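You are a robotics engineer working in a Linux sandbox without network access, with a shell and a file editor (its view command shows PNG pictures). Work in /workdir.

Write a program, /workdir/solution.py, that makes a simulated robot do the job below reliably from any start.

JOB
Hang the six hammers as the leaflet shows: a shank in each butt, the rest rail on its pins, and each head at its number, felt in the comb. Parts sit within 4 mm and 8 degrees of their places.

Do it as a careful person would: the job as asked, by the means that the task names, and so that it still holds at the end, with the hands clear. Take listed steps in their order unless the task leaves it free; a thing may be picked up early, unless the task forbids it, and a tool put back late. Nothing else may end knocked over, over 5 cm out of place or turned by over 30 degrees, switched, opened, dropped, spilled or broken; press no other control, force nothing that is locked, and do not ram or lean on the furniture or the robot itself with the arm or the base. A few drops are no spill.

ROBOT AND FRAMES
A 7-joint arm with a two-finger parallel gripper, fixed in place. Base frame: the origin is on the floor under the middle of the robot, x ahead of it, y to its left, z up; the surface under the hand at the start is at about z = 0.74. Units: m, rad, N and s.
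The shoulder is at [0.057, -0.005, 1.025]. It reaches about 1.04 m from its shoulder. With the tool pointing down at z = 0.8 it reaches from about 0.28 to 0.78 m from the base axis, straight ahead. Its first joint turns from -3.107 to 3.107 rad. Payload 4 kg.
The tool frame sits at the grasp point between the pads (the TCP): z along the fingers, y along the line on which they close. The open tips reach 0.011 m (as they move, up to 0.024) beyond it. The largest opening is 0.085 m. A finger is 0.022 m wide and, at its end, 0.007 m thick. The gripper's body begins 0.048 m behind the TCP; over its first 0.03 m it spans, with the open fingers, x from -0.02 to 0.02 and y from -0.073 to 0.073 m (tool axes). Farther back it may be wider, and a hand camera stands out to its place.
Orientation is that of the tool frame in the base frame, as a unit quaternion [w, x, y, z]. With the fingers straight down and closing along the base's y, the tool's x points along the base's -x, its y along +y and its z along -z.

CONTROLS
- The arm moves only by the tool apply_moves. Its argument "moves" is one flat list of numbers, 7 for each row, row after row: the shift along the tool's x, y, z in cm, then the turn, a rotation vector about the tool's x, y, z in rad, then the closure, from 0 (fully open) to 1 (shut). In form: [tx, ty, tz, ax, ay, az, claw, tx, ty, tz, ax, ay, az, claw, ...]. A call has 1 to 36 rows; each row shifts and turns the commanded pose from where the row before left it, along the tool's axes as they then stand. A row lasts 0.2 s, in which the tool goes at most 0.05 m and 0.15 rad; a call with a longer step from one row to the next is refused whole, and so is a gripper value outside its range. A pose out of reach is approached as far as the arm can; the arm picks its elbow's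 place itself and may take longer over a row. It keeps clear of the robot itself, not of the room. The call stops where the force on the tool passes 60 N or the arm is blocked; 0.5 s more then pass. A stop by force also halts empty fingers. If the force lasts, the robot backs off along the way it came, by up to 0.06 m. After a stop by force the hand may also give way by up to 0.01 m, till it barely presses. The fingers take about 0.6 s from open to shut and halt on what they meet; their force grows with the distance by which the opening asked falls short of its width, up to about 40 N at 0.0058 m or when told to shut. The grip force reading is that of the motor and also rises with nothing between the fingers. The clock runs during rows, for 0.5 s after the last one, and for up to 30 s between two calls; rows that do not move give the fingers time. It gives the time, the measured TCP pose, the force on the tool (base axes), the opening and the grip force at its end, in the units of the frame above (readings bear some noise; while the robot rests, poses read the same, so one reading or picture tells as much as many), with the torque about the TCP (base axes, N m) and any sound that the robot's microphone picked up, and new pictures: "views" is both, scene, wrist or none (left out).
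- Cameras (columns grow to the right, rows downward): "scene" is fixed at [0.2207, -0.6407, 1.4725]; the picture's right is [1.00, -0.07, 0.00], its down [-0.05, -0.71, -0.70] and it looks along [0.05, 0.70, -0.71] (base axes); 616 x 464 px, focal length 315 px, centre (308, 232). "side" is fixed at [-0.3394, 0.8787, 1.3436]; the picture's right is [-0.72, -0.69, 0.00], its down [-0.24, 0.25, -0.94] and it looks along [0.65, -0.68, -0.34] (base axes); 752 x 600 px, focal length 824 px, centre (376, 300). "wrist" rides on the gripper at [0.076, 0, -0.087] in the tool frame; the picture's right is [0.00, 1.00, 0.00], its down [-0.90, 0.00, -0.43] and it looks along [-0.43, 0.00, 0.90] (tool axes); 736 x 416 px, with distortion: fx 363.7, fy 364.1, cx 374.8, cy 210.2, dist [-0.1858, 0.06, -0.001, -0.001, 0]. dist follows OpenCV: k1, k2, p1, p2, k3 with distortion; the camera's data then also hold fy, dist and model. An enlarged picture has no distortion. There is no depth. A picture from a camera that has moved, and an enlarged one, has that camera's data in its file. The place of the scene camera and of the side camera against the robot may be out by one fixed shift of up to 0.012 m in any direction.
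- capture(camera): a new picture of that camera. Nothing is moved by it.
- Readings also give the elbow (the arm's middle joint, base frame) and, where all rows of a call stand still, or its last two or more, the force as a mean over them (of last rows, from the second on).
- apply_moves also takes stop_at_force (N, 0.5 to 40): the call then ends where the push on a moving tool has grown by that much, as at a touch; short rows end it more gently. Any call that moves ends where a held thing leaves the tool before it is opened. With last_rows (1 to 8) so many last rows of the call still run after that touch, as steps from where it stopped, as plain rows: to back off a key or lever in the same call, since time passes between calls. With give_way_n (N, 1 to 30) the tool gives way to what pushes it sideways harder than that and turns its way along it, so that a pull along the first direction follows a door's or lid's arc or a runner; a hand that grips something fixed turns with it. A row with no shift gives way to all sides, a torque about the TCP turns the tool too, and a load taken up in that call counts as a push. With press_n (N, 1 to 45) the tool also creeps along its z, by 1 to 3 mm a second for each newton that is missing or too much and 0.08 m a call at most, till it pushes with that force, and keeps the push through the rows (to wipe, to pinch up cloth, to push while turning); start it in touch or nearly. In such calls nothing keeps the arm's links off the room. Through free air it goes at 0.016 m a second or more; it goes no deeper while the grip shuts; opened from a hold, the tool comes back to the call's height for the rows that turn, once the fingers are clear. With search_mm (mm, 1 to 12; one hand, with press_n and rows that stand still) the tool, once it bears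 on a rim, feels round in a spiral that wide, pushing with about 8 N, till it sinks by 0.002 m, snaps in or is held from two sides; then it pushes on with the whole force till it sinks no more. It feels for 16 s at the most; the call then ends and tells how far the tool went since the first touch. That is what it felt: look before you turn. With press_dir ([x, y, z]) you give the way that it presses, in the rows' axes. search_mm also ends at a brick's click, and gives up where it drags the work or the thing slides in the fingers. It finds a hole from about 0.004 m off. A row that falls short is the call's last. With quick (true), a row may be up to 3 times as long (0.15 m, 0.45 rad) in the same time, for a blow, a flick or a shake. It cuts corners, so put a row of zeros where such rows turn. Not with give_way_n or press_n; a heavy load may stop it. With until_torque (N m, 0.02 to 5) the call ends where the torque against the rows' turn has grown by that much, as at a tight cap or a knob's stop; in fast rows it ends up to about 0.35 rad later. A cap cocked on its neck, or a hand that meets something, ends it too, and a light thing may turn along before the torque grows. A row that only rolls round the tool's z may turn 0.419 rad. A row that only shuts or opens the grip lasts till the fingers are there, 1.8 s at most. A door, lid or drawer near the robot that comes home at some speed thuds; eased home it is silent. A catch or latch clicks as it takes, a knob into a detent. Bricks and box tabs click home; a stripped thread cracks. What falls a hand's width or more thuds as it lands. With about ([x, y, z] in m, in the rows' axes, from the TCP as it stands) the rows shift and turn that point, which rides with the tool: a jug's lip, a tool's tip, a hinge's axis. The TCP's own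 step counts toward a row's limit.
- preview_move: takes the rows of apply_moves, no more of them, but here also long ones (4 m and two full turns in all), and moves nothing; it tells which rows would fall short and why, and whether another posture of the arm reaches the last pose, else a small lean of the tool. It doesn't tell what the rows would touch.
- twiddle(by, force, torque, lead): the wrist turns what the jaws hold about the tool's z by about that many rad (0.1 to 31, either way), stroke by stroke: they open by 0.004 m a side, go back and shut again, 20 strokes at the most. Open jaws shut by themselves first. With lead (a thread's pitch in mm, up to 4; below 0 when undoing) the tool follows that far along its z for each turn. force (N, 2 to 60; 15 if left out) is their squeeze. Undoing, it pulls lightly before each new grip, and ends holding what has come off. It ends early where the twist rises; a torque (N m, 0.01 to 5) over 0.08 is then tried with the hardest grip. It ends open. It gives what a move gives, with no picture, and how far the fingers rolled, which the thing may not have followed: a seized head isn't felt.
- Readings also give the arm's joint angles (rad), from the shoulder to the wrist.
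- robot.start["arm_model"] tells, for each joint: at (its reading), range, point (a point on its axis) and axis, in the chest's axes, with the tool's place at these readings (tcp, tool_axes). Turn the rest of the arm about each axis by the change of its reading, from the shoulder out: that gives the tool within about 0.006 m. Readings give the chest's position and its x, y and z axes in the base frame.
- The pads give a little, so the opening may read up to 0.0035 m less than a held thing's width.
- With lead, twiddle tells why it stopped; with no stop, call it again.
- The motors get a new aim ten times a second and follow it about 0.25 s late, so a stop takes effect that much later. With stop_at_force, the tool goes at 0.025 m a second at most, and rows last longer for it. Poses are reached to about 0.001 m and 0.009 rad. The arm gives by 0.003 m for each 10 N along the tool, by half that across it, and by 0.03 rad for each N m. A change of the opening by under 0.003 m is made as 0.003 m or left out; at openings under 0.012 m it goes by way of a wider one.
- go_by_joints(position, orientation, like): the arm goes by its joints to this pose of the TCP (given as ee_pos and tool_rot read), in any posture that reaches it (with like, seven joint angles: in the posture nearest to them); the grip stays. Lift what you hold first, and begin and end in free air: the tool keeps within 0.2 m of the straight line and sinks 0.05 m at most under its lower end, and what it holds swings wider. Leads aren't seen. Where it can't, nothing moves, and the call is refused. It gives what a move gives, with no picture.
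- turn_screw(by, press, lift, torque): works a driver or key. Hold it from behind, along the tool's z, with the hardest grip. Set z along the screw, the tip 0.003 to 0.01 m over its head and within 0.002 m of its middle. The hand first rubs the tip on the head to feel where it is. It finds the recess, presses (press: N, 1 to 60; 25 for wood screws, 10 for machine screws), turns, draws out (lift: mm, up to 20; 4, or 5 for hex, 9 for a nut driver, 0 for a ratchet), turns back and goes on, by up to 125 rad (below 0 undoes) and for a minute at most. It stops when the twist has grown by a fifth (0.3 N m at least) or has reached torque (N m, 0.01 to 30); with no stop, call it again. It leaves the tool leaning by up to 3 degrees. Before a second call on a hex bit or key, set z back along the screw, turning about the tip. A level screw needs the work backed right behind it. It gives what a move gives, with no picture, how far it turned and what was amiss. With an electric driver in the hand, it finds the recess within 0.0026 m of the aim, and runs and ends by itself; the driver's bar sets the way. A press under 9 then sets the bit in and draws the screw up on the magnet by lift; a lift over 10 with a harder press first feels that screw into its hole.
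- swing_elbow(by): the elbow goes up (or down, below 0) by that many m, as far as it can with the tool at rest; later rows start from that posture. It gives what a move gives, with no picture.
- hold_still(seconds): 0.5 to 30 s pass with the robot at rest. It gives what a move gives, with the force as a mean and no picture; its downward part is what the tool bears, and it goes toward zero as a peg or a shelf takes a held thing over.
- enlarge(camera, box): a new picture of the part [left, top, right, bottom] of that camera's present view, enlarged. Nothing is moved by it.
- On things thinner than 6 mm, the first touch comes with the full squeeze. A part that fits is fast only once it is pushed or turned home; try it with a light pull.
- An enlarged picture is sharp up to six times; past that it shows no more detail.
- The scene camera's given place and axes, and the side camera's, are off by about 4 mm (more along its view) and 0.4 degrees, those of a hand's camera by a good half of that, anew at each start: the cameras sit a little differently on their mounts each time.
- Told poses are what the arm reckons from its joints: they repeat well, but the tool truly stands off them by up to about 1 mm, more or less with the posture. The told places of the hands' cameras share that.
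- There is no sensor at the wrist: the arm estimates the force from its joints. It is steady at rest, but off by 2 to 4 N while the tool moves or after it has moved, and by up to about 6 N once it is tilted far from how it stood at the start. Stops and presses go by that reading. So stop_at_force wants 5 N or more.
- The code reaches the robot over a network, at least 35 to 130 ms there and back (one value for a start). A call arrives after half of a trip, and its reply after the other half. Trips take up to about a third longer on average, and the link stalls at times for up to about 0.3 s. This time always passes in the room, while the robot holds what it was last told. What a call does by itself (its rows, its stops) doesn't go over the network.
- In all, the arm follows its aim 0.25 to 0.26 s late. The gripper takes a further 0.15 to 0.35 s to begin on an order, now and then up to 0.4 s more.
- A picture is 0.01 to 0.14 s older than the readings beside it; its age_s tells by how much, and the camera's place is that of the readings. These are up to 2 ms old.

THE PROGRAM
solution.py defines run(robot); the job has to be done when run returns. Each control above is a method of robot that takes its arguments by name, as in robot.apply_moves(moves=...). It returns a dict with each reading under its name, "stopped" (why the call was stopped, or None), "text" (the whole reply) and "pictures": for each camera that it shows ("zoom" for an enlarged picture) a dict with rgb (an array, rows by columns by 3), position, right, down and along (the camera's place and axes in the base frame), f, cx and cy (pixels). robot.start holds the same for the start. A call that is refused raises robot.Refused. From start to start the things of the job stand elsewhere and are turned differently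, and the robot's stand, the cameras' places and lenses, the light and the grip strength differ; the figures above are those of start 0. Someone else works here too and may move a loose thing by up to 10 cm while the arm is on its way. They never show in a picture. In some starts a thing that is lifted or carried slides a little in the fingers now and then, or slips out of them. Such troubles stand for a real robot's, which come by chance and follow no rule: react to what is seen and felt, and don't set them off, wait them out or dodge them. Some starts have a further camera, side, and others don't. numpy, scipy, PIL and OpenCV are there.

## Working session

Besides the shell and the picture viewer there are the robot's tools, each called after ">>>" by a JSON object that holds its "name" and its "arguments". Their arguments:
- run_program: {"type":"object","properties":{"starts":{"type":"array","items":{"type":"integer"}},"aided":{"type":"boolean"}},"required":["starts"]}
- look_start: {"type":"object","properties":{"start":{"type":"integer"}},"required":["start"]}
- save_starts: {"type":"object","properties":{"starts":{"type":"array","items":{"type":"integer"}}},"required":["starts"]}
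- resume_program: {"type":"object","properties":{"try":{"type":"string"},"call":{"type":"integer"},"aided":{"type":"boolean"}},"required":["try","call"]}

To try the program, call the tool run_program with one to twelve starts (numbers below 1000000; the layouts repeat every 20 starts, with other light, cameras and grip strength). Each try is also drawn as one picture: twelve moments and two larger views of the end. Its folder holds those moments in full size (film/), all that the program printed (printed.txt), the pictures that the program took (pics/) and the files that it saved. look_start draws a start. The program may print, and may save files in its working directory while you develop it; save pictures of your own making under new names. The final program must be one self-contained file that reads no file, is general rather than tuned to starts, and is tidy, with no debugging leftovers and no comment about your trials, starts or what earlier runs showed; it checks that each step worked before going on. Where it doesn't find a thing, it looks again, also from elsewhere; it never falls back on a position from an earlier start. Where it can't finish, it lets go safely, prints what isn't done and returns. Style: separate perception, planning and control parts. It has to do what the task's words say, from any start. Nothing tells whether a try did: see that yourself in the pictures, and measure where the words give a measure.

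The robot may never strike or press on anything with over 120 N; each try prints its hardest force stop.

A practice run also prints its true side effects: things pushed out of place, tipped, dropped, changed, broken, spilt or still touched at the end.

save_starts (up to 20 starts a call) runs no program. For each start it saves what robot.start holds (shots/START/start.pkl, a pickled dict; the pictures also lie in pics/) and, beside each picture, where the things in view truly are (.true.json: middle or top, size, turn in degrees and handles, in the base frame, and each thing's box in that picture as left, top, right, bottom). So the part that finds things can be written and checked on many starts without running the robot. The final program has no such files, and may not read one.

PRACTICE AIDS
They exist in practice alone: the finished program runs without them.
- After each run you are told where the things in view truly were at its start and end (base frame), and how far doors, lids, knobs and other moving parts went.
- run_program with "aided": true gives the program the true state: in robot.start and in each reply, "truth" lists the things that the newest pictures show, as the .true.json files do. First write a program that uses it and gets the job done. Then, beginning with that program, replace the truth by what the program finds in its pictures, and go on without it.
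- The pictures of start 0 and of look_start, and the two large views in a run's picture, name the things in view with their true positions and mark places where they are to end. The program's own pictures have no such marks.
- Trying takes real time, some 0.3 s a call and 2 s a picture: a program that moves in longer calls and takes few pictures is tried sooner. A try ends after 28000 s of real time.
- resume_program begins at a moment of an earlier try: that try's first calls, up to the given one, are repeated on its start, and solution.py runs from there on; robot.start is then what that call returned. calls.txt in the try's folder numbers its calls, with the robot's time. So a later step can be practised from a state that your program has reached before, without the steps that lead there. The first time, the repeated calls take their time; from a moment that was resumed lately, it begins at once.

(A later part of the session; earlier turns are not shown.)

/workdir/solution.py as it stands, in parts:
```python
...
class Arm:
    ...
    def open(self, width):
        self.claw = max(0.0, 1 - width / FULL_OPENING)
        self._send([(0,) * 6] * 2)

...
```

View /tmp/a.png

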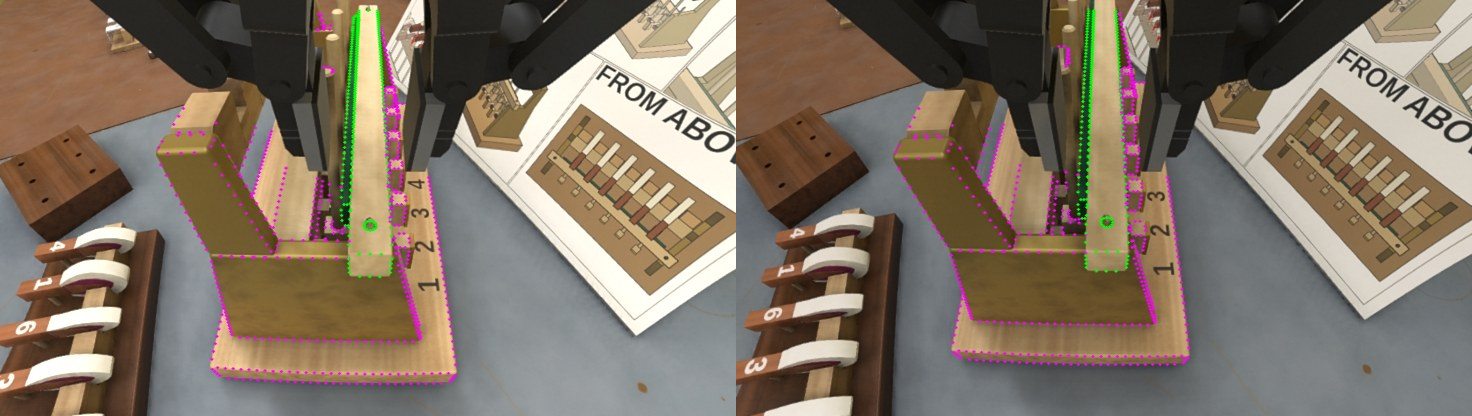

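```bash
cd /workdir && cat dev/build.sh && dev/build.sh final && wc -l solution.py && awk 'length>100' solution.py | wc -l && python -c "import ast;ast.parse(open('solution.py').read())" && grep -n -i -E "debug|DROPS|truth|open\(|imwrite|trial|start [0-9]" solution.py | head -20; cp solution.py dev/final_v28.py
```

```text
#!/bin/bash
cd /workdir
if [ "$1" = final ]; then cat src/[a-y]_*.py > solution.py; else cat src/[a-z]_*.py > solution.py; fi
python -m py_compile solution.py && wc -l solution.py
2086 solution.py
2086 solution.py
0
1545:    def open(self, width):
1655:        self.arm.open(FULL_OPENING)
1706:        self.arm.open(grip.opening)
1726:            arm.open(grip.opening)
1785:        arm.open(opening)
1831:        arm.open(40)
1904:            arm.open(36)
```

>>> {"name": "run_program", "arguments": {"starts": [600,601,602,603,604,605,606,607,608,609,610,612]}}

```text
start 600: the program ran to its end; ended at 522 s after 374 calls; force stops 0; side effects: none; picture: runs/036_start600/film.png
truly, at the start (base frame, m): hammer jig middle [0.609, 0.059, 0.828], turned -76.0 degrees; hammer shank middle [0.346, 0.266, 0.802], turned -85.0 degrees; felt hammer head middle [0.413, 0.067, 0.779], turned -93.0 degrees; hammer shank middle [0.394, 0.27, 0.802], turned -85.0 degrees; felt hammer head middle [0.407, -0.061, 0.779], turned -93.0 degrees; hammer shank middle [0.35, 0.226, 0.802], turned -85.0 degrees; felt hammer head middle [0.41, 0.003, 0.779], turned -93.0 degrees; hammer shank middle [0.398, 0.231, 0.802], turned -85.0 degrees; felt hammer head middle [0.415, 0.099, 0.779], turned -93.0 degrees; hammer shank middle [0.354, 0.186, 0.802], turned -85.0 degrees; felt hammer head middle [0.408, -0.029, 0.779], turned -93.0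 degrees; hammer shank middle [0.402, 0.191, 0.802], turned -85.0 degrees; felt hammer head middle [0.412, 0.035, 0.779], turned -93.0 degrees; hammer rest rail middle [0.609, -0.236, 0.748], turned 176.0 degrees; shank stand middle [0.374, 0.228, 0.755], turned -85.0 degrees; wing nut middle [0.497, 0.526, 0.749], turned -90.0 degrees
truly, at the end (base frame, m): hammer jig middle [0.609, 0.059, 0.828], turned -76.0 degrees; hammer shank middle [0.6, 0.074, 0.866], turned -119.0 degrees; felt hammer head middle [0.611, 0.143, 0.917], turned -76.0 degrees; hammer shank middle [0.623, -0.019, 0.866], turned -125.0 degrees; felt hammer head middle [0.619, 0.112, 0.917], turned -77.0 degrees; hammer shank middle [0.593, 0.105, 0.867], turned -113.0 degrees; felt hammer head middle [0.626, 0.08, 0.917], turned -76.0 degrees; hammer shank middle [0.616, 0.012, 0.867], turned -118.0 degrees; felt hammer head middle [0.634, 0.048, 0.917], turned -76.0 degrees; hammer shank middle [0.585, 0.136, 0.866], turned -102.0 degrees; felt hammer head middle [0.642, 0.018, 0.917], turned -76.0 degrees; hammer shank middle [0.608, 0.042, 0.866], turned -111.0 degrees; felt hammer head middle [0.649, -0.013, 0.917], turned -76.0 degrees; hammer rest rail middle [0.591, 0.055, 0.866], turned -76.0 degrees; leaflet middle [0.858, 0.011, 0.873], turned -91.0 degrees; head rack middle [0.407, 0.019, 0.761], turned -93.0 degrees

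start 601: the program ran to its end; ended at 526 s after 360 calls; force stops 0; side effects: none; picture: runs/036_start601/film.png
truly, at the start (base frame, m): hammer jig middle [0.72, 0.107, 0.828], turned -77.0 degrees; hammer shank middle [0.503, 0.344, 0.802], turned -92.0 degrees; felt hammer head middle [0.524, 0.096, 0.779], turned -111.0 degrees; hammer shank middle [0.551, 0.342, 0.802], turned -92.0 degrees; felt hammer head middle [0.477, -0.024, 0.779], turned -111.0 degrees; hammer shank middle [0.502, 0.304, 0.802], turned -92.0 degrees; felt hammer head middle [0.501, 0.036, 0.779], turned -111.0 degrees; hammer shank middle [0.55, 0.302, 0.802], turned -92.0 degrees; felt hammer head middle [0.535, 0.126, 0.779], turned -111.0 degrees; hammer shank middle [0.501, 0.264, 0.802], turned -92.0 degrees; felt hammer head middle [0.489, 0.006, 0.779], turned -111.0 degrees; hammer shank middle [0.549, 0.262, 0.802], turned -92.0 degrees; felt hammer head middle [0.512, 0.066, 0.779], turned -111.0 degrees; hammer rest rail middle [0.603, -0.134, 0.748], turned 19.0 degrees; shank stand middle [0.526, 0.303, 0.755], turned -92.0 degrees
truly, at the end (base frame, m): hammer jig middle [0.72, 0.107, 0.828], turned -77.0 degrees; hammer shank middle [0.719, 0.09, 0.866], turned -122.0 degrees; felt hammer head middle [0.723, 0.189, 0.917], turned -76.0 degrees; hammer shank middle [0.733, 0.027, 0.867], turned -124.0 degrees; felt hammer head middle [0.729, 0.158, 0.917], turned -77.0 degrees; hammer shank middle [0.704, 0.152, 0.866], turned -114.0 degrees; felt hammer head middle [0.736, 0.127, 0.917], turned -77.0 degrees; hammer shank middle [0.726, 0.059, 0.866], turned -119.0 degrees; felt hammer head middle [0.745, 0.097, 0.917], turned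 -77.0 degrees; hammer shank middle [0.697, 0.183, 0.866], turned -106.0 degrees; felt hammer head middle [0.752, 0.065, 0.917], turned -77.0 degrees; hammer shank middle [0.711, 0.121, 0.866], turned -110.0 degrees; felt hammer head middle [0.76, 0.033, 0.917], turned -77.0 degrees; hammer rest rail middle [0.701, 0.103, 0.866], turned -77.0 degrees; leaflet middle [0.959, 0.053, 0.873], turned -92.0 degrees; head rack middle [0.502, 0.052, 0.761], turned -111.0 degrees

start 602: the program ran to its end; ended at 547 s after 387 calls; force stops 0; side effects: none; picture: runs/036_start602/film.png
truly, at the start (base frame, m): hammer jig middle [0.685, 0.03, 0.828], turned -79.0 degrees; hammer shank middle [0.469, 0.186, 0.802], turned -96.0 degrees; felt hammer head middle [0.447, -0.012, 0.779], turned -71.0 degrees; hammer shank middle [0.517, 0.181, 0.802], turned -96.0 degrees; felt hammer head middle [0.489, -0.133, 0.779], turned -71.0 degrees; hammer shank middle [0.465, 0.147, 0.802], turned -96.0 degrees; felt hammer head middle [0.468, -0.073, 0.779], turned -71.0 degrees; hammer shank middle [0.513, 0.141, 0.802], turned -96.0 degrees; felt hammer head middle [0.436, 0.018, 0.779], turned -71.0 degrees; hammer shank middle [0.461, 0.107, 0.802], turned -96.0 degrees; felt hammer head middle [0.478, -0.103, 0.779], turned -71.0 degrees; hammer shank middle [0.508, 0.102, 0.802], turned -96.0 degrees; felt hammer head middle [0.457, -0.043, 0.779], turned -71.0 degrees; hammer rest rail middle [0.608, -0.35, 0.748], turned -167.0 degrees; head rack middle [0.459, -0.059, 0.761], turned -71.0 degrees; brass wing nut middle [0.645, -0.543, 0.822], turned -90.0 degrees
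truly, at the end (base frame, m): hammer jig middle [0.685, 0.03, 0.828], turned -79.0 degrees; hammer shank middle [0.677, 0.045, 0.866], turned -118.0 degrees; felt hammer head middle [0.691, 0.112, 0.917], turned -79.0 degrees; hammer shank middle [0.695, -0.05, 0.866], turned -123.0 degrees; felt hammer head middle [0.697, 0.081, 0.917], turned -79.0 degrees; hammer shank middle [0.671, 0.076, 0.866], turned -109.0 degrees; felt hammer head middle [0.704, 0.049, 0.917], turned -79.0 degrees; hammer shank middle [0.689, -0.018, 0.867], turned -117.0 degrees; felt hammer head middle [0.71, 0.018, 0.917], turned -79.0 degrees; hammer shank middle [0.665, 0.107, 0.866], turned -100.0 degrees; felt hammer head middle [0.714, -0.014, 0.917], turned -79.0 degrees; hammer shank middle [0.683, 0.013, 0.866], turned -108.0 degrees; felt hammer head middle [0.721, -0.044, 0.917], turned -79.0 degrees; hammer rest rail middle [0.666, 0.026, 0.866], turned -79.0 degrees; leaflet middle [0.931, -0.025, 0.873], turned -91.0 degrees; shank stand middle [0.489, 0.144, 0.755], turned -96.0 degrees

start 603: the program ran to its end; ended at 691 s after 443 calls; force stops 0; side effects: none; picture: runs/036_start603/film.png
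truly, at the start (base frame, m): hammer jig middle [0.474, 0.382, 0.828], turned -39.0 degrees; hammer shank middle [0.196, 0.366, 0.802], turned -44.0 degrees; felt hammer head middle [0.314, 0.234, 0.779], turned -46.0 degrees; hammer shank middle [0.229, 0.4, 0.802], turned -44.0 degrees; felt hammer head middle [0.402, 0.141, 0.779], turned -46.0 degrees; hammer shank middle [0.225, 0.338, 0.802], turned -44.0 degrees; felt hammer head middle [0.358, 0.187, 0.779], turned -46.0 degrees; hammer shank middle [0.258, 0.372, 0.802], turned -44.0 degrees; felt hammer head middle [0.291, 0.257, 0.779], turned -46.0 degrees; hammer shank middle [0.253, 0.31, 0.802], turned -44.0 degrees; felt hammer head middle [0.38, 0.164, 0.779], turned -46.0 degrees; hammer shank middle [0.287, 0.345, 0.802], turned -44.0 degrees; felt hammer head middle [0.336, 0.21, 0.779], turned -46.0 degrees; hammer rest rail middle [0.612, 0.127, 0.748], turned 68.0 degrees; shank stand middle [0.241, 0.355, 0.755], turned -44.0 degrees; wing nut middle [0.086, 0.617, 0.749], turned -45.0 degrees
truly, at the end (base frame, m): hammer jig middle [0.474, 0.382, 0.828], turned -39.0 degrees; hammer shank middle [0.459, 0.388, 0.866], turned -92.0 degrees; felt hammer head middle [0.427, 0.45, 0.917], turned -40.0 degrees; hammer shank middle [0.533, 0.328, 0.866], turned -79.0 degrees; felt hammer head middle [0.451, 0.429, 0.917], turned -39.0 degrees; hammer shank middle [0.434, 0.408, 0.866], turned -59.0 degrees; felt hammer head middle [0.476, 0.409, 0.917], turned -39.0 degrees; hammer shank middle [0.508, 0.348, 0.866], turned -67.0 degrees; felt hammer head middle [0.5, 0.388, 0.917], turned -39.0 degrees; hammer shank middle [0.409, 0.429, 0.866], turned -54.0 degrees; felt hammer head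 middle [0.525, 0.368, 0.917], turned -39.0 degrees; hammer shank middle [0.483, 0.368, 0.866], turned -58.0 degrees; felt hammer head middle [0.55, 0.348, 0.917], turned -39.0 degrees; hammer rest rail middle [0.461, 0.367, 0.866], turned -39.0 degrees; leaflet middle [0.699, 0.512, 0.873], turned -38.0 degrees; head rack middle [0.343, 0.196, 0.761], turned -46.0 degrees

start 604: the program ran to its end; ended at 492 s after 358 calls; force stops 0; side effects: none; picture: runs/036_start604/film.png
truly, at the start (base frame, m): hammer jig middle [0.677, 0.0, 0.828], turned 88.0 degrees; hammer shank middle [0.373, 0.187, 0.802], turned -104.0 degrees; felt hammer head middle [0.481, -0.021, 0.779], turned -118.0 degrees; hammer shank middle [0.42, 0.175, 0.802], turned -104.0 degrees; felt hammer head middle [0.421, -0.134, 0.779], turned -118.0 degrees; hammer shank middle [0.363, 0.148, 0.802], turned -104.0 degrees; felt hammer head middle [0.451, -0.078, 0.779], turned -118.0 degrees; hammer shank middle [0.41, 0.136, 0.802], turned -104.0 degrees; felt hammer head middle [0.496, 0.007, 0.779], turned -118.0 degrees; hammer shank middle [0.353, 0.109, 0.802], turned -104.0 degrees; felt hammer head middle [0.436, -0.106, 0.779], turned -118.0 degrees; hammer shank middle [0.4, 0.097, 0.802], turned -104.0 degrees; felt hammer head middle [0.466, -0.049, 0.779], turned -118.0 degrees; hammer rest rail middle [0.621, -0.325, 0.748], turned -7.0 degrees; brass wing nut middle [0.595, -0.493, 0.822], turned -90.0 degrees; head rack middle [0.455, -0.062, 0.761], turned -118.0 degrees
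truly, at the end (base frame, m): hammer jig middle [0.677, 0.0, 0.828], turned 88.0 degrees; hammer shank middle [0.682, 0.016, 0.866], turned -134.0 degrees; felt hammer head middle [0.653, -0.079, 0.917], turned 88.0 degrees; hammer shank middle [0.684, 0.08, 0.866], turned -123.0 degrees; felt hammer head middle [0.654, -0.047, 0.917], turned 88.0 degrees; hammer shank middle [0.68, -0.048, 0.867], turned -134.0 degrees; felt hammer head middle [0.655, -0.015, 0.917], turned 88.0 degrees; hammer shank middle [0.683, 0.048, 0.866], turned -121.0 degrees; felt hammer head middle [0.656, 0.017, 0.917], turned 88.0 degrees; hammer shank middle [0.679, -0.08, 0.866], turned -133.0 degrees; felt hammer head middle [0.657, 0.048, 0.917], turned 88.0 degrees; hammer shank middle [0.681, -0.016, 0.866], turned -121.0 degrees; felt hammer head middle [0.657, 0.081, 0.917], turned 88.0 degrees; hammer rest rail middle [0.696, -0.001, 0.866], turned 88.0 degrees; leaflet middle [0.875, -0.003, 0.873], turned -91.0 degrees; head rack middle [0.454, -0.063, 0.761], turned -118.0 degrees

start 605: the program ran to its end; ended at 626 s after 415 calls; force stops 0; side effects: none; picture: runs/036_start605/film.png
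truly, at the start (base frame, m): hammer jig middle [0.783, 0.101, 0.828], turned -114.0 degrees; hammer shank middle [0.567, 0.288, 0.802], turned -128.0 degrees; felt hammer head middle [0.546, 0.079, 0.779], turned -95.0 degrees; hammer shank middle [0.605, 0.259, 0.802], turned -128.0 degrees; felt hammer head middle [0.535, -0.048, 0.779], turned -95.0 degrees; hammer shank middle [0.543, 0.257, 0.802], turned -128.0 degrees; felt hammer head middle [0.541, 0.016, 0.779], turned -95.0 degrees; hammer shank middle [0.58, 0.227, 0.802], turned -128.0 degrees; felt hammer head middle [0.549, 0.111, 0.779], turned -95.0 degrees; hammer shank middle [0.518, 0.225, 0.802], turned -128.0 degrees; felt hammer head middle [0.538, -0.016, 0.779], turned -95.0 degrees; hammer shank middle [0.556, 0.196, 0.802], turned -128.0 degrees; felt hammer head middle [0.543, 0.047, 0.779], turned -95.0 degrees; hammer rest rail middle [0.745, -0.184, 0.748], turned 38.0 degrees; shank stand middle [0.562, 0.242, 0.755], turned -128.0 degrees; head rack middle [0.538, 0.032, 0.761], turned -95.0 degrees
truly, at the end (base frame, m): hammer jig middle [0.783, 0.101, 0.828], turned -114.0 degrees; hammer shank middle [0.758, 0.059, 0.866], turned -154.0 degrees; felt hammer head middle [0.836, 0.165, 0.917], turned -114.0 degrees; hammer shank middle [0.746, 0.03, 0.866], turned -159.0 degrees; felt hammer head middle [0.822, 0.136, 0.917], turned -114.0 degrees; hammer shank middle [0.785, 0.118, 0.866], turned -148.0 degrees; felt hammer head middle [0.81, 0.107, 0.917], turned -114.0 degrees; hammer shank middle [0.771, 0.088, 0.867], turned -145.0 degrees; felt hammer head middle [0.795, 0.077, 0.917], turned -114.0 degrees; hammer shank middle [0.811, 0.176, 0.866], turned -139.0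 degrees; felt hammer head middle [0.783, 0.049, 0.917], turned -114.0 degrees; hammer shank middle [0.798, 0.147, 0.866], turned -114.0 degrees; felt hammer head middle [0.77, 0.019, 0.917], turned -114.0 degrees; hammer rest rail middle [0.765, 0.108, 0.866], turned -114.0 degrees; leaflet middle [1.036, 0.1, 0.873], turned -90.0 degrees; head rack middle [0.538, 0.034, 0.761], turned -95.0 degrees

start 606: the program ran to its end; ended at 725 s after 446 calls; force stops 0; side effects: none; picture: runs/036_start606/film.png
truly, at the start (base frame, m): hammer jig middle [0.776, 0.105, 0.828], turned 84.0 degrees; hammer shank middle [0.522, 0.332, 0.802], turned -73.0 degrees; felt hammer head middle [0.557, 0.122, 0.779], turned -68.0 degrees; hammer shank middle [0.568, 0.346, 0.802], turned -73.0 degrees; felt hammer head middle [0.605, 0.004, 0.779], turned -68.0 degrees; hammer shank middle [0.534, 0.293, 0.802], turned -73.0 degrees; felt hammer head middle [0.581, 0.063, 0.779], turned -68.0 degrees; hammer shank middle [0.58, 0.307, 0.802], turned -73.0 degrees; felt hammer head middle [0.545, 0.152, 0.779], turned -68.0 degrees; hammer shank middle [0.546, 0.255, 0.802], turned -73.0 degrees; felt hammer head middle [0.593, 0.034, 0.779], turned -68.0 degrees; hammer shank middle [0.592, 0.269, 0.802], turned -73.0 degrees; felt hammer head middle [0.569, 0.093, 0.779], turned -68.0 degrees; hammer rest rail middle [0.744, -0.208, 0.748], turned -118.0 degrees; shank stand middle [0.557, 0.3, 0.755], turned -73.0 degrees
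truly, at the end (base frame, m): hammer jig middle [0.776, 0.105, 0.828], turned 84.0 degrees; hammer shank middle [0.779, 0.088, 0.866], turned -102.0 degrees; felt hammer head middle [0.746, 0.027, 0.917], turned 84.0 degrees; hammer shank middle [0.788, 0.184, 0.866], turned -93.0 degrees; felt hammer head middle [0.75, 0.059, 0.917], turned 84.0 degrees; hammer shank middle [0.776, 0.056, 0.866], turned -100.0 degrees; felt hammer head middle [0.752, 0.09, 0.917], turned 84.0 degrees; hammer shank middle [0.785, 0.152, 0.866], turned -91.0 degrees; felt hammer head middle [0.756, 0.122, 0.917], turned 85.0 degrees; hammer shank middle [0.772, 0.024, 0.866], turned -100.0 degrees; felt hammer head middle [0.759, 0.154, 0.917], turned 84.0 degrees; hammer shank middle [0.782, 0.12, 0.866], turned -90.0 degrees; felt hammer head middle [0.762, 0.186, 0.917], turned 84.0 degrees; hammer rest rail middle [0.795, 0.102, 0.866], turned 84.0 degrees; leaflet middle [0.99, 0.105, 0.873], turned -91.0 degrees; head rack middle [0.572, 0.076, 0.761], turned -68.0 degrees

start 607: the program ran to its end; ended at 525 s after 377 calls; force stops 0; side effects: none; picture: runs/036_start607/film.png
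truly, at the start (base frame, m): hammer jig middle [0.789, 0.072, 0.828], turned -89.0 degrees; hammer shank middle [0.547, 0.273, 0.802], turned -71.0 degrees; felt hammer head middle [0.571, 0.08, 0.779], turned -82.0 degrees; hammer shank middle [0.592, 0.289, 0.802], turned -71.0 degrees; felt hammer head middle [0.588, -0.046, 0.779], turned -82.0 degrees; hammer shank middle [0.56, 0.235, 0.802], turned -71.0 degrees; felt hammer head middle [0.579, 0.017, 0.779], turned -82.0 degrees; hammer shank middle [0.606, 0.251, 0.802], turned -71.0 degrees; felt hammer head middle [0.566, 0.112, 0.779], turned -82.0 degrees; hammer shank middle [0.573, 0.197, 0.802], turned -71.0 degrees; felt hammer head middle [0.584, -0.015, 0.779], turned -82.0 degrees; hammer shank middle [0.619, 0.213, 0.802], turned -71.0 degrees; felt hammer head middle [0.575, 0.049, 0.779], turned -82.0 degrees; hammer rest rail middle [0.685, -0.189, 0.748], turned -151.0 degrees; shank stand middle [0.583, 0.243, 0.755], turned -71.0 degrees; head rack middle [0.573, 0.032, 0.761], turned -82.0 degrees
truly, at the end (base frame, m): hammer jig middle [0.789, 0.072, 0.828], turned -89.0 degrees; hammer shank middle [0.783, 0.088, 0.867], turned -94.0 degrees; felt hammer head middle [0.81, 0.153, 0.917], turned -89.0 degrees; hammer shank middle [0.787, -0.008, 0.867], turned -100.0 degrees; felt hammer head middle [0.811, 0.121, 0.917], turned -88.0 degrees; hammer shank middle [0.784, 0.12, 0.867], turned -86.0 degrees; felt hammer head middle [0.809, 0.089, 0.917], turned -89.0 degrees; hammer shank middle [0.785, 0.024, 0.866], turned -95.0 degrees; felt hammer head middle [0.812, 0.056, 0.917], turned -89.0 degrees; hammer shank middle [0.783, 0.152, 0.866], turned -78.0 degrees; felt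 hammer head middle [0.812, 0.025, 0.917], turned -89.0 degrees; hammer shank middle [0.785, 0.056, 0.866], turned -87.0 degrees; felt hammer head middle [0.814, -0.008, 0.917], turned -89.0 degrees; hammer rest rail middle [0.771, 0.072, 0.866], turned -89.0 degrees; leaflet middle [0.997, 0.036, 0.873], turned -94.0 degrees; head rack middle [0.573, 0.033, 0.761], turned -82.0 degrees

start 608: the program ran to its end; ended at 517 s after 355 calls; force stops 0; side effects: none; picture: runs/036_start608/film.png
truly, at the start (base frame, m): hammer jig middle [0.745, 0.11, 0.828], turned 81.0 degrees; hammer shank middle [0.504, 0.268, 0.802], turned -87.0 degrees; felt hammer head middle [0.542, 0.084, 0.779], turned -83.0 degrees; hammer shank middle [0.552, 0.27, 0.802], turned -87.0 degrees; felt hammer head middle [0.559, -0.043, 0.779], turned -83.0 degrees; hammer shank middle [0.507, 0.228, 0.802], turned -87.0 degrees; felt hammer head middle [0.55, 0.02, 0.779], turned -83.0 degrees; hammer shank middle [0.555, 0.23, 0.802], turned -87.0 degrees; felt hammer head middle [0.538, 0.116, 0.779], turned -83.0 degrees; hammer shank middle [0.509, 0.188, 0.802], turned -87.0 degrees; felt hammer head middle [0.554, -0.011, 0.779], turned -83.0 degrees; hammer shank middle [0.557, 0.191, 0.802], turned -87.0 degrees; felt hammer head middle [0.546, 0.052, 0.779], turned -83.0 degrees; hammer rest rail middle [0.742, -0.241, 0.748], turned -57.0 degrees; head rack middle [0.544, 0.036, 0.761], turned -83.0 degrees
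truly, at the end (base frame, m): hammer jig middle [0.745, 0.11, 0.828], turned 81.0 degrees; hammer shank middle [0.747, 0.093, 0.866], turned -110.0 degrees; felt hammer head middle [0.711, 0.033, 0.917], turned 81.0 degrees; hammer shank middle [0.762, 0.188, 0.866], turned -100.0 degrees; felt hammer head middle [0.716, 0.065, 0.917], turned 81.0 degrees; hammer shank middle [0.742, 0.061, 0.866], turned -110.0 degrees; felt hammer head middle [0.721, 0.097, 0.917], turned 80.0 degrees; hammer shank middle [0.757, 0.156, 0.866], turned -99.0 degrees; felt hammer head middle [0.725, 0.129, 0.917], turned 81.0 degrees; hammer shank middle [0.737, 0.03, 0.866], turned -110.0 degrees; felt hammer head middle [0.731, 0.161, 0.917], turned 81.0 degrees; hammer shank middle [0.751, 0.124, 0.867], turned -98.0 degrees; felt hammer head middle [0.736, 0.192, 0.917], turned 81.0 degrees; hammer rest rail middle [0.764, 0.107, 0.866], turned 81.0 degrees; leaflet middle [0.972, 0.026, 0.873], turned -95.0 degrees; head rack middle [0.544, 0.033, 0.761], turned -83.0 degrees

start 609: the program ran to its end; ended at 579 s after 385 calls; force stops 0; side effects: none; picture: runs/036_start609/film.png
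truly, at the start (base frame, m): hammer jig middle [0.711, 0.035, 0.828], turned 83.0 degrees; hammer shank middle [0.474, 0.155, 0.802], turned -76.0 degrees; felt hammer head middle [0.509, -0.029, 0.779], turned -99.0 degrees; hammer shank middle [0.521, 0.167, 0.802], turned -76.0 degrees; felt hammer head middle [0.488, -0.155, 0.779], turned -99.0 degrees; hammer shank middle [0.484, 0.116, 0.802], turned -76.0 degrees; felt hammer head middle [0.498, -0.092, 0.779], turned -99.0 degrees; hammer shank middle [0.531, 0.128, 0.802], turned -76.0 degrees; felt hammer head middle [0.514, 0.003, 0.779], turned -99.0 degrees; hammer shank middle [0.494, 0.077, 0.802], turned -76.0 degrees; felt hammer head middle [0.493, -0.124, 0.779], turned -99.0 degrees; hammer shank middle [0.541, 0.089, 0.802], turned -76.0 degrees; felt hammer head middle [0.504, -0.061, 0.779], turned -99.0 degrees; hammer rest rail middle [0.698, -0.25, 0.748], turned 48.0 degrees; shank stand middle [0.507, 0.122, 0.755], turned -76.0 degrees; head rack middle [0.497, -0.076, 0.761], turned -99.0 degrees
truly, at the end (base frame, m): hammer jig middle [0.711, 0.035, 0.828], turned 83.0 degrees; hammer shank middle [0.71, -0.013, 0.866], turned -97.0 degrees; felt hammer head middle [0.68, -0.042, 0.917], turned 83.0 degrees; hammer shank middle [0.721, 0.082, 0.866], turned -86.0 degrees; felt hammer head middle [0.684, -0.01, 0.917], turned 83.0 degrees; hammer shank middle [0.706, -0.045, 0.866], turned -94.0 degrees; felt hammer head middle [0.687, 0.022, 0.917], turned 83.0 degrees; hammer shank middle [0.717, 0.051, 0.866], turned -85.0 degrees; felt hammer head middle [0.691, 0.054, 0.917], turned 83.0 degrees; hammer shank middle [0.714, 0.019, 0.866], turned -83.0 degrees; felt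 hammer head middle [0.695, 0.085, 0.917], turned 83.0 degrees; hammer shank middle [0.725, 0.114, 0.866], turned -77.0 degrees; felt hammer head middle [0.699, 0.117, 0.917], turned 83.0 degrees; hammer rest rail middle [0.73, 0.033, 0.866], turned 83.0 degrees; leaflet middle [0.943, -0.112, 0.873], turned -83.0 degrees; shank stand middle [0.507, 0.121, 0.755], turned -75.0 degrees

start 610: the program ran to its end; ended at 492 s after 354 calls; force stops 0; side effects: none; picture: runs/036_start610/film.png
truly, at the start (base frame, m): hammer jig middle [0.729, 0.008, 0.828], turned 115.0 degrees; hammer shank middle [0.445, 0.172, 0.802], turned -85.0 degrees; felt hammer head middle [0.517, -0.02, 0.779], turned -82.0 degrees; hammer shank middle [0.492, 0.177, 0.802], turned -85.0 degrees; felt hammer head middle [0.534, -0.147, 0.779], turned -82.0 degrees; hammer shank middle [0.448, 0.132, 0.802], turned -85.0 degrees; felt hammer head middle [0.525, -0.083, 0.779], turned -82.0 degrees; hammer shank middle [0.496, 0.137, 0.802], turned -85.0 degrees; felt hammer head middle [0.512, 0.012, 0.779], turned -82.0 degrees; hammer shank middle [0.452, 0.093, 0.802], turned -85.0 degrees; felt hammer head middle [0.53, -0.115, 0.779], turned -82.0 degrees; hammer shank middle [0.5, 0.097, 0.802], turned -85.0 degrees; felt hammer head middle [0.521, -0.052, 0.779], turned -82.0 degrees; hammer rest rail middle [0.652, -0.28, 0.748], turned -160.0 degrees; head rack middle [0.519, -0.068, 0.761], turned -82.0 degrees; shank stand middle [0.472, 0.135, 0.755], turned -85.0 degrees
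truly, at the end (base frame, m): hammer jig middle [0.729, 0.008, 0.828], turned 115.0 degrees; hammer shank middle [0.74, -0.004, 0.866], turned -110.0 degrees; felt hammer head middle [0.742, -0.073, 0.917], turned 114.0 degrees; hammer shank middle [0.699, 0.083, 0.866], turned -101.0 degrees; felt hammer head middle [0.73, -0.044, 0.917], turned 115.0 degrees; hammer shank middle [0.753, -0.033, 0.866], turned -106.0 degrees; felt hammer head middle [0.716, -0.015, 0.917], turned 115.0 degrees; hammer shank middle [0.713, 0.054, 0.866], turned -98.0 degrees; felt hammer head middle [0.702, 0.014, 0.917], turned 115.0 degrees; hammer shank middle [0.767, -0.062, 0.866], turned -115.0 degrees; felt hammer head middle [0.689, 0.043, 0.917], turned 115.0 degrees; hammer shank middle [0.726, 0.025, 0.866], turned -95.0 degrees; felt hammer head middle [0.675, 0.072, 0.917], turned 115.0 degrees; hammer rest rail middle [0.746, 0.016, 0.866], turned 115.0 degrees; leaflet middle [0.977, -0.062, 0.873], turned -89.0 degrees; head rack middle [0.52, -0.068, 0.761], turned -82.0 degrees

start 612: the program ran to its end; ended at 604 s after 399 calls; force stops 0; side effects: none; picture: runs/036_start612/film.png
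truly, at the start (base frame, m): hammer jig middle [0.744, -0.011, 0.828], turned 64.0 degrees; hammer shank middle [0.461, 0.17, 0.802], turned -64.0 degrees; felt hammer head middle [0.54, -0.018, 0.779], turned -102.0 degrees; hammer shank middle [0.504, 0.191, 0.802], turned -64.0 degrees; felt hammer head middle [0.513, -0.143, 0.779], turned -102.0 degrees; hammer shank middle [0.479, 0.134, 0.802], turned -64.0 degrees; felt hammer head middle [0.527, -0.08, 0.779], turned -102.0 degrees; hammer shank middle [0.522, 0.155, 0.802], turned -64.0 degrees; felt hammer head middle [0.547, 0.013, 0.779], turned -102.0 degrees; hammer shank middle [0.497, 0.098, 0.802], turned -64.0 degrees; felt hammer head middle [0.52, -0.112, 0.779], turned -102.0 degrees; hammer shank middle [0.54, 0.119, 0.802], turned -64.0 degrees; felt hammer head middle [0.533, -0.049, 0.779], turned -102.0 degrees; hammer rest rail middle [0.709, -0.282, 0.748], turned 159.0 degrees; head rack middle [0.526, -0.064, 0.761], turned -102.0 degrees; shank stand middle [0.501, 0.144, 0.755], turned -64.0 degrees
truly, at the end (base frame, m): hammer jig middle [0.744, -0.011, 0.828], turned 64.0 degrees; hammer shank middle [0.714, -0.085, 0.866], turned -96.0 degrees; felt hammer head middle [0.69, -0.074, 0.917], turned 64.0 degrees; hammer shank middle [0.756, 0.001, 0.866], turned -87.0 degrees; felt hammer head middle [0.704, -0.045, 0.917], turned 64.0 degrees; hammer shank middle [0.728, -0.057, 0.866], turned -86.0 degrees; felt hammer head middle [0.718, -0.017, 0.917], turned 65.0 degrees; hammer shank middle [0.77, 0.03, 0.866], turned -79.0 degrees; felt hammer head middle [0.732, 0.012, 0.917], turned 64.0 degrees; hammer shank middle [0.742, -0.028, 0.866], turned -77.0 degrees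; felt hammer head middle [0.746, 0.042, 0.917], turned 64.0 degrees; hammer shank middle [0.784, 0.058, 0.867], turned -73.0 degrees; felt hammer head middle [0.761, 0.069, 0.917], turned 64.0 degrees; hammer rest rail middle [0.762, -0.02, 0.866], turned 64.0 degrees; leaflet middle [0.986, 0.0, 0.873], turned -90.0 degrees; head rack middle [0.526, -0.065, 0.761], turned -102.0 degrees
```

```bash
cd /workdir; for d in runs/036_*; do echo "== $d"; head -c 900 $d/printed.txt; done; ls runs/036_start600 runs/036_start600/film
```

```text
== runs/036_start600
== runs/036_start601
== runs/036_start602
== runs/036_start603
== runs/036_start604
== runs/036_start605
== runs/036_start606
== runs/036_start607
== runs/036_start608
== runs/036_start609
== runs/036_start610
== runs/036_start612
runs/036_start600:
calls.txt
film
film.png
pics
printed.txt
solution.py

runs/036_start600/film:
00_0s.png
01_23s.png
02_47s.png
03_73s.png
04_107s.png
05_136s.png
06_174s.png
07_218s.png
08_272s.png
09_341s.png
10_432s.png
11_522s.png
```

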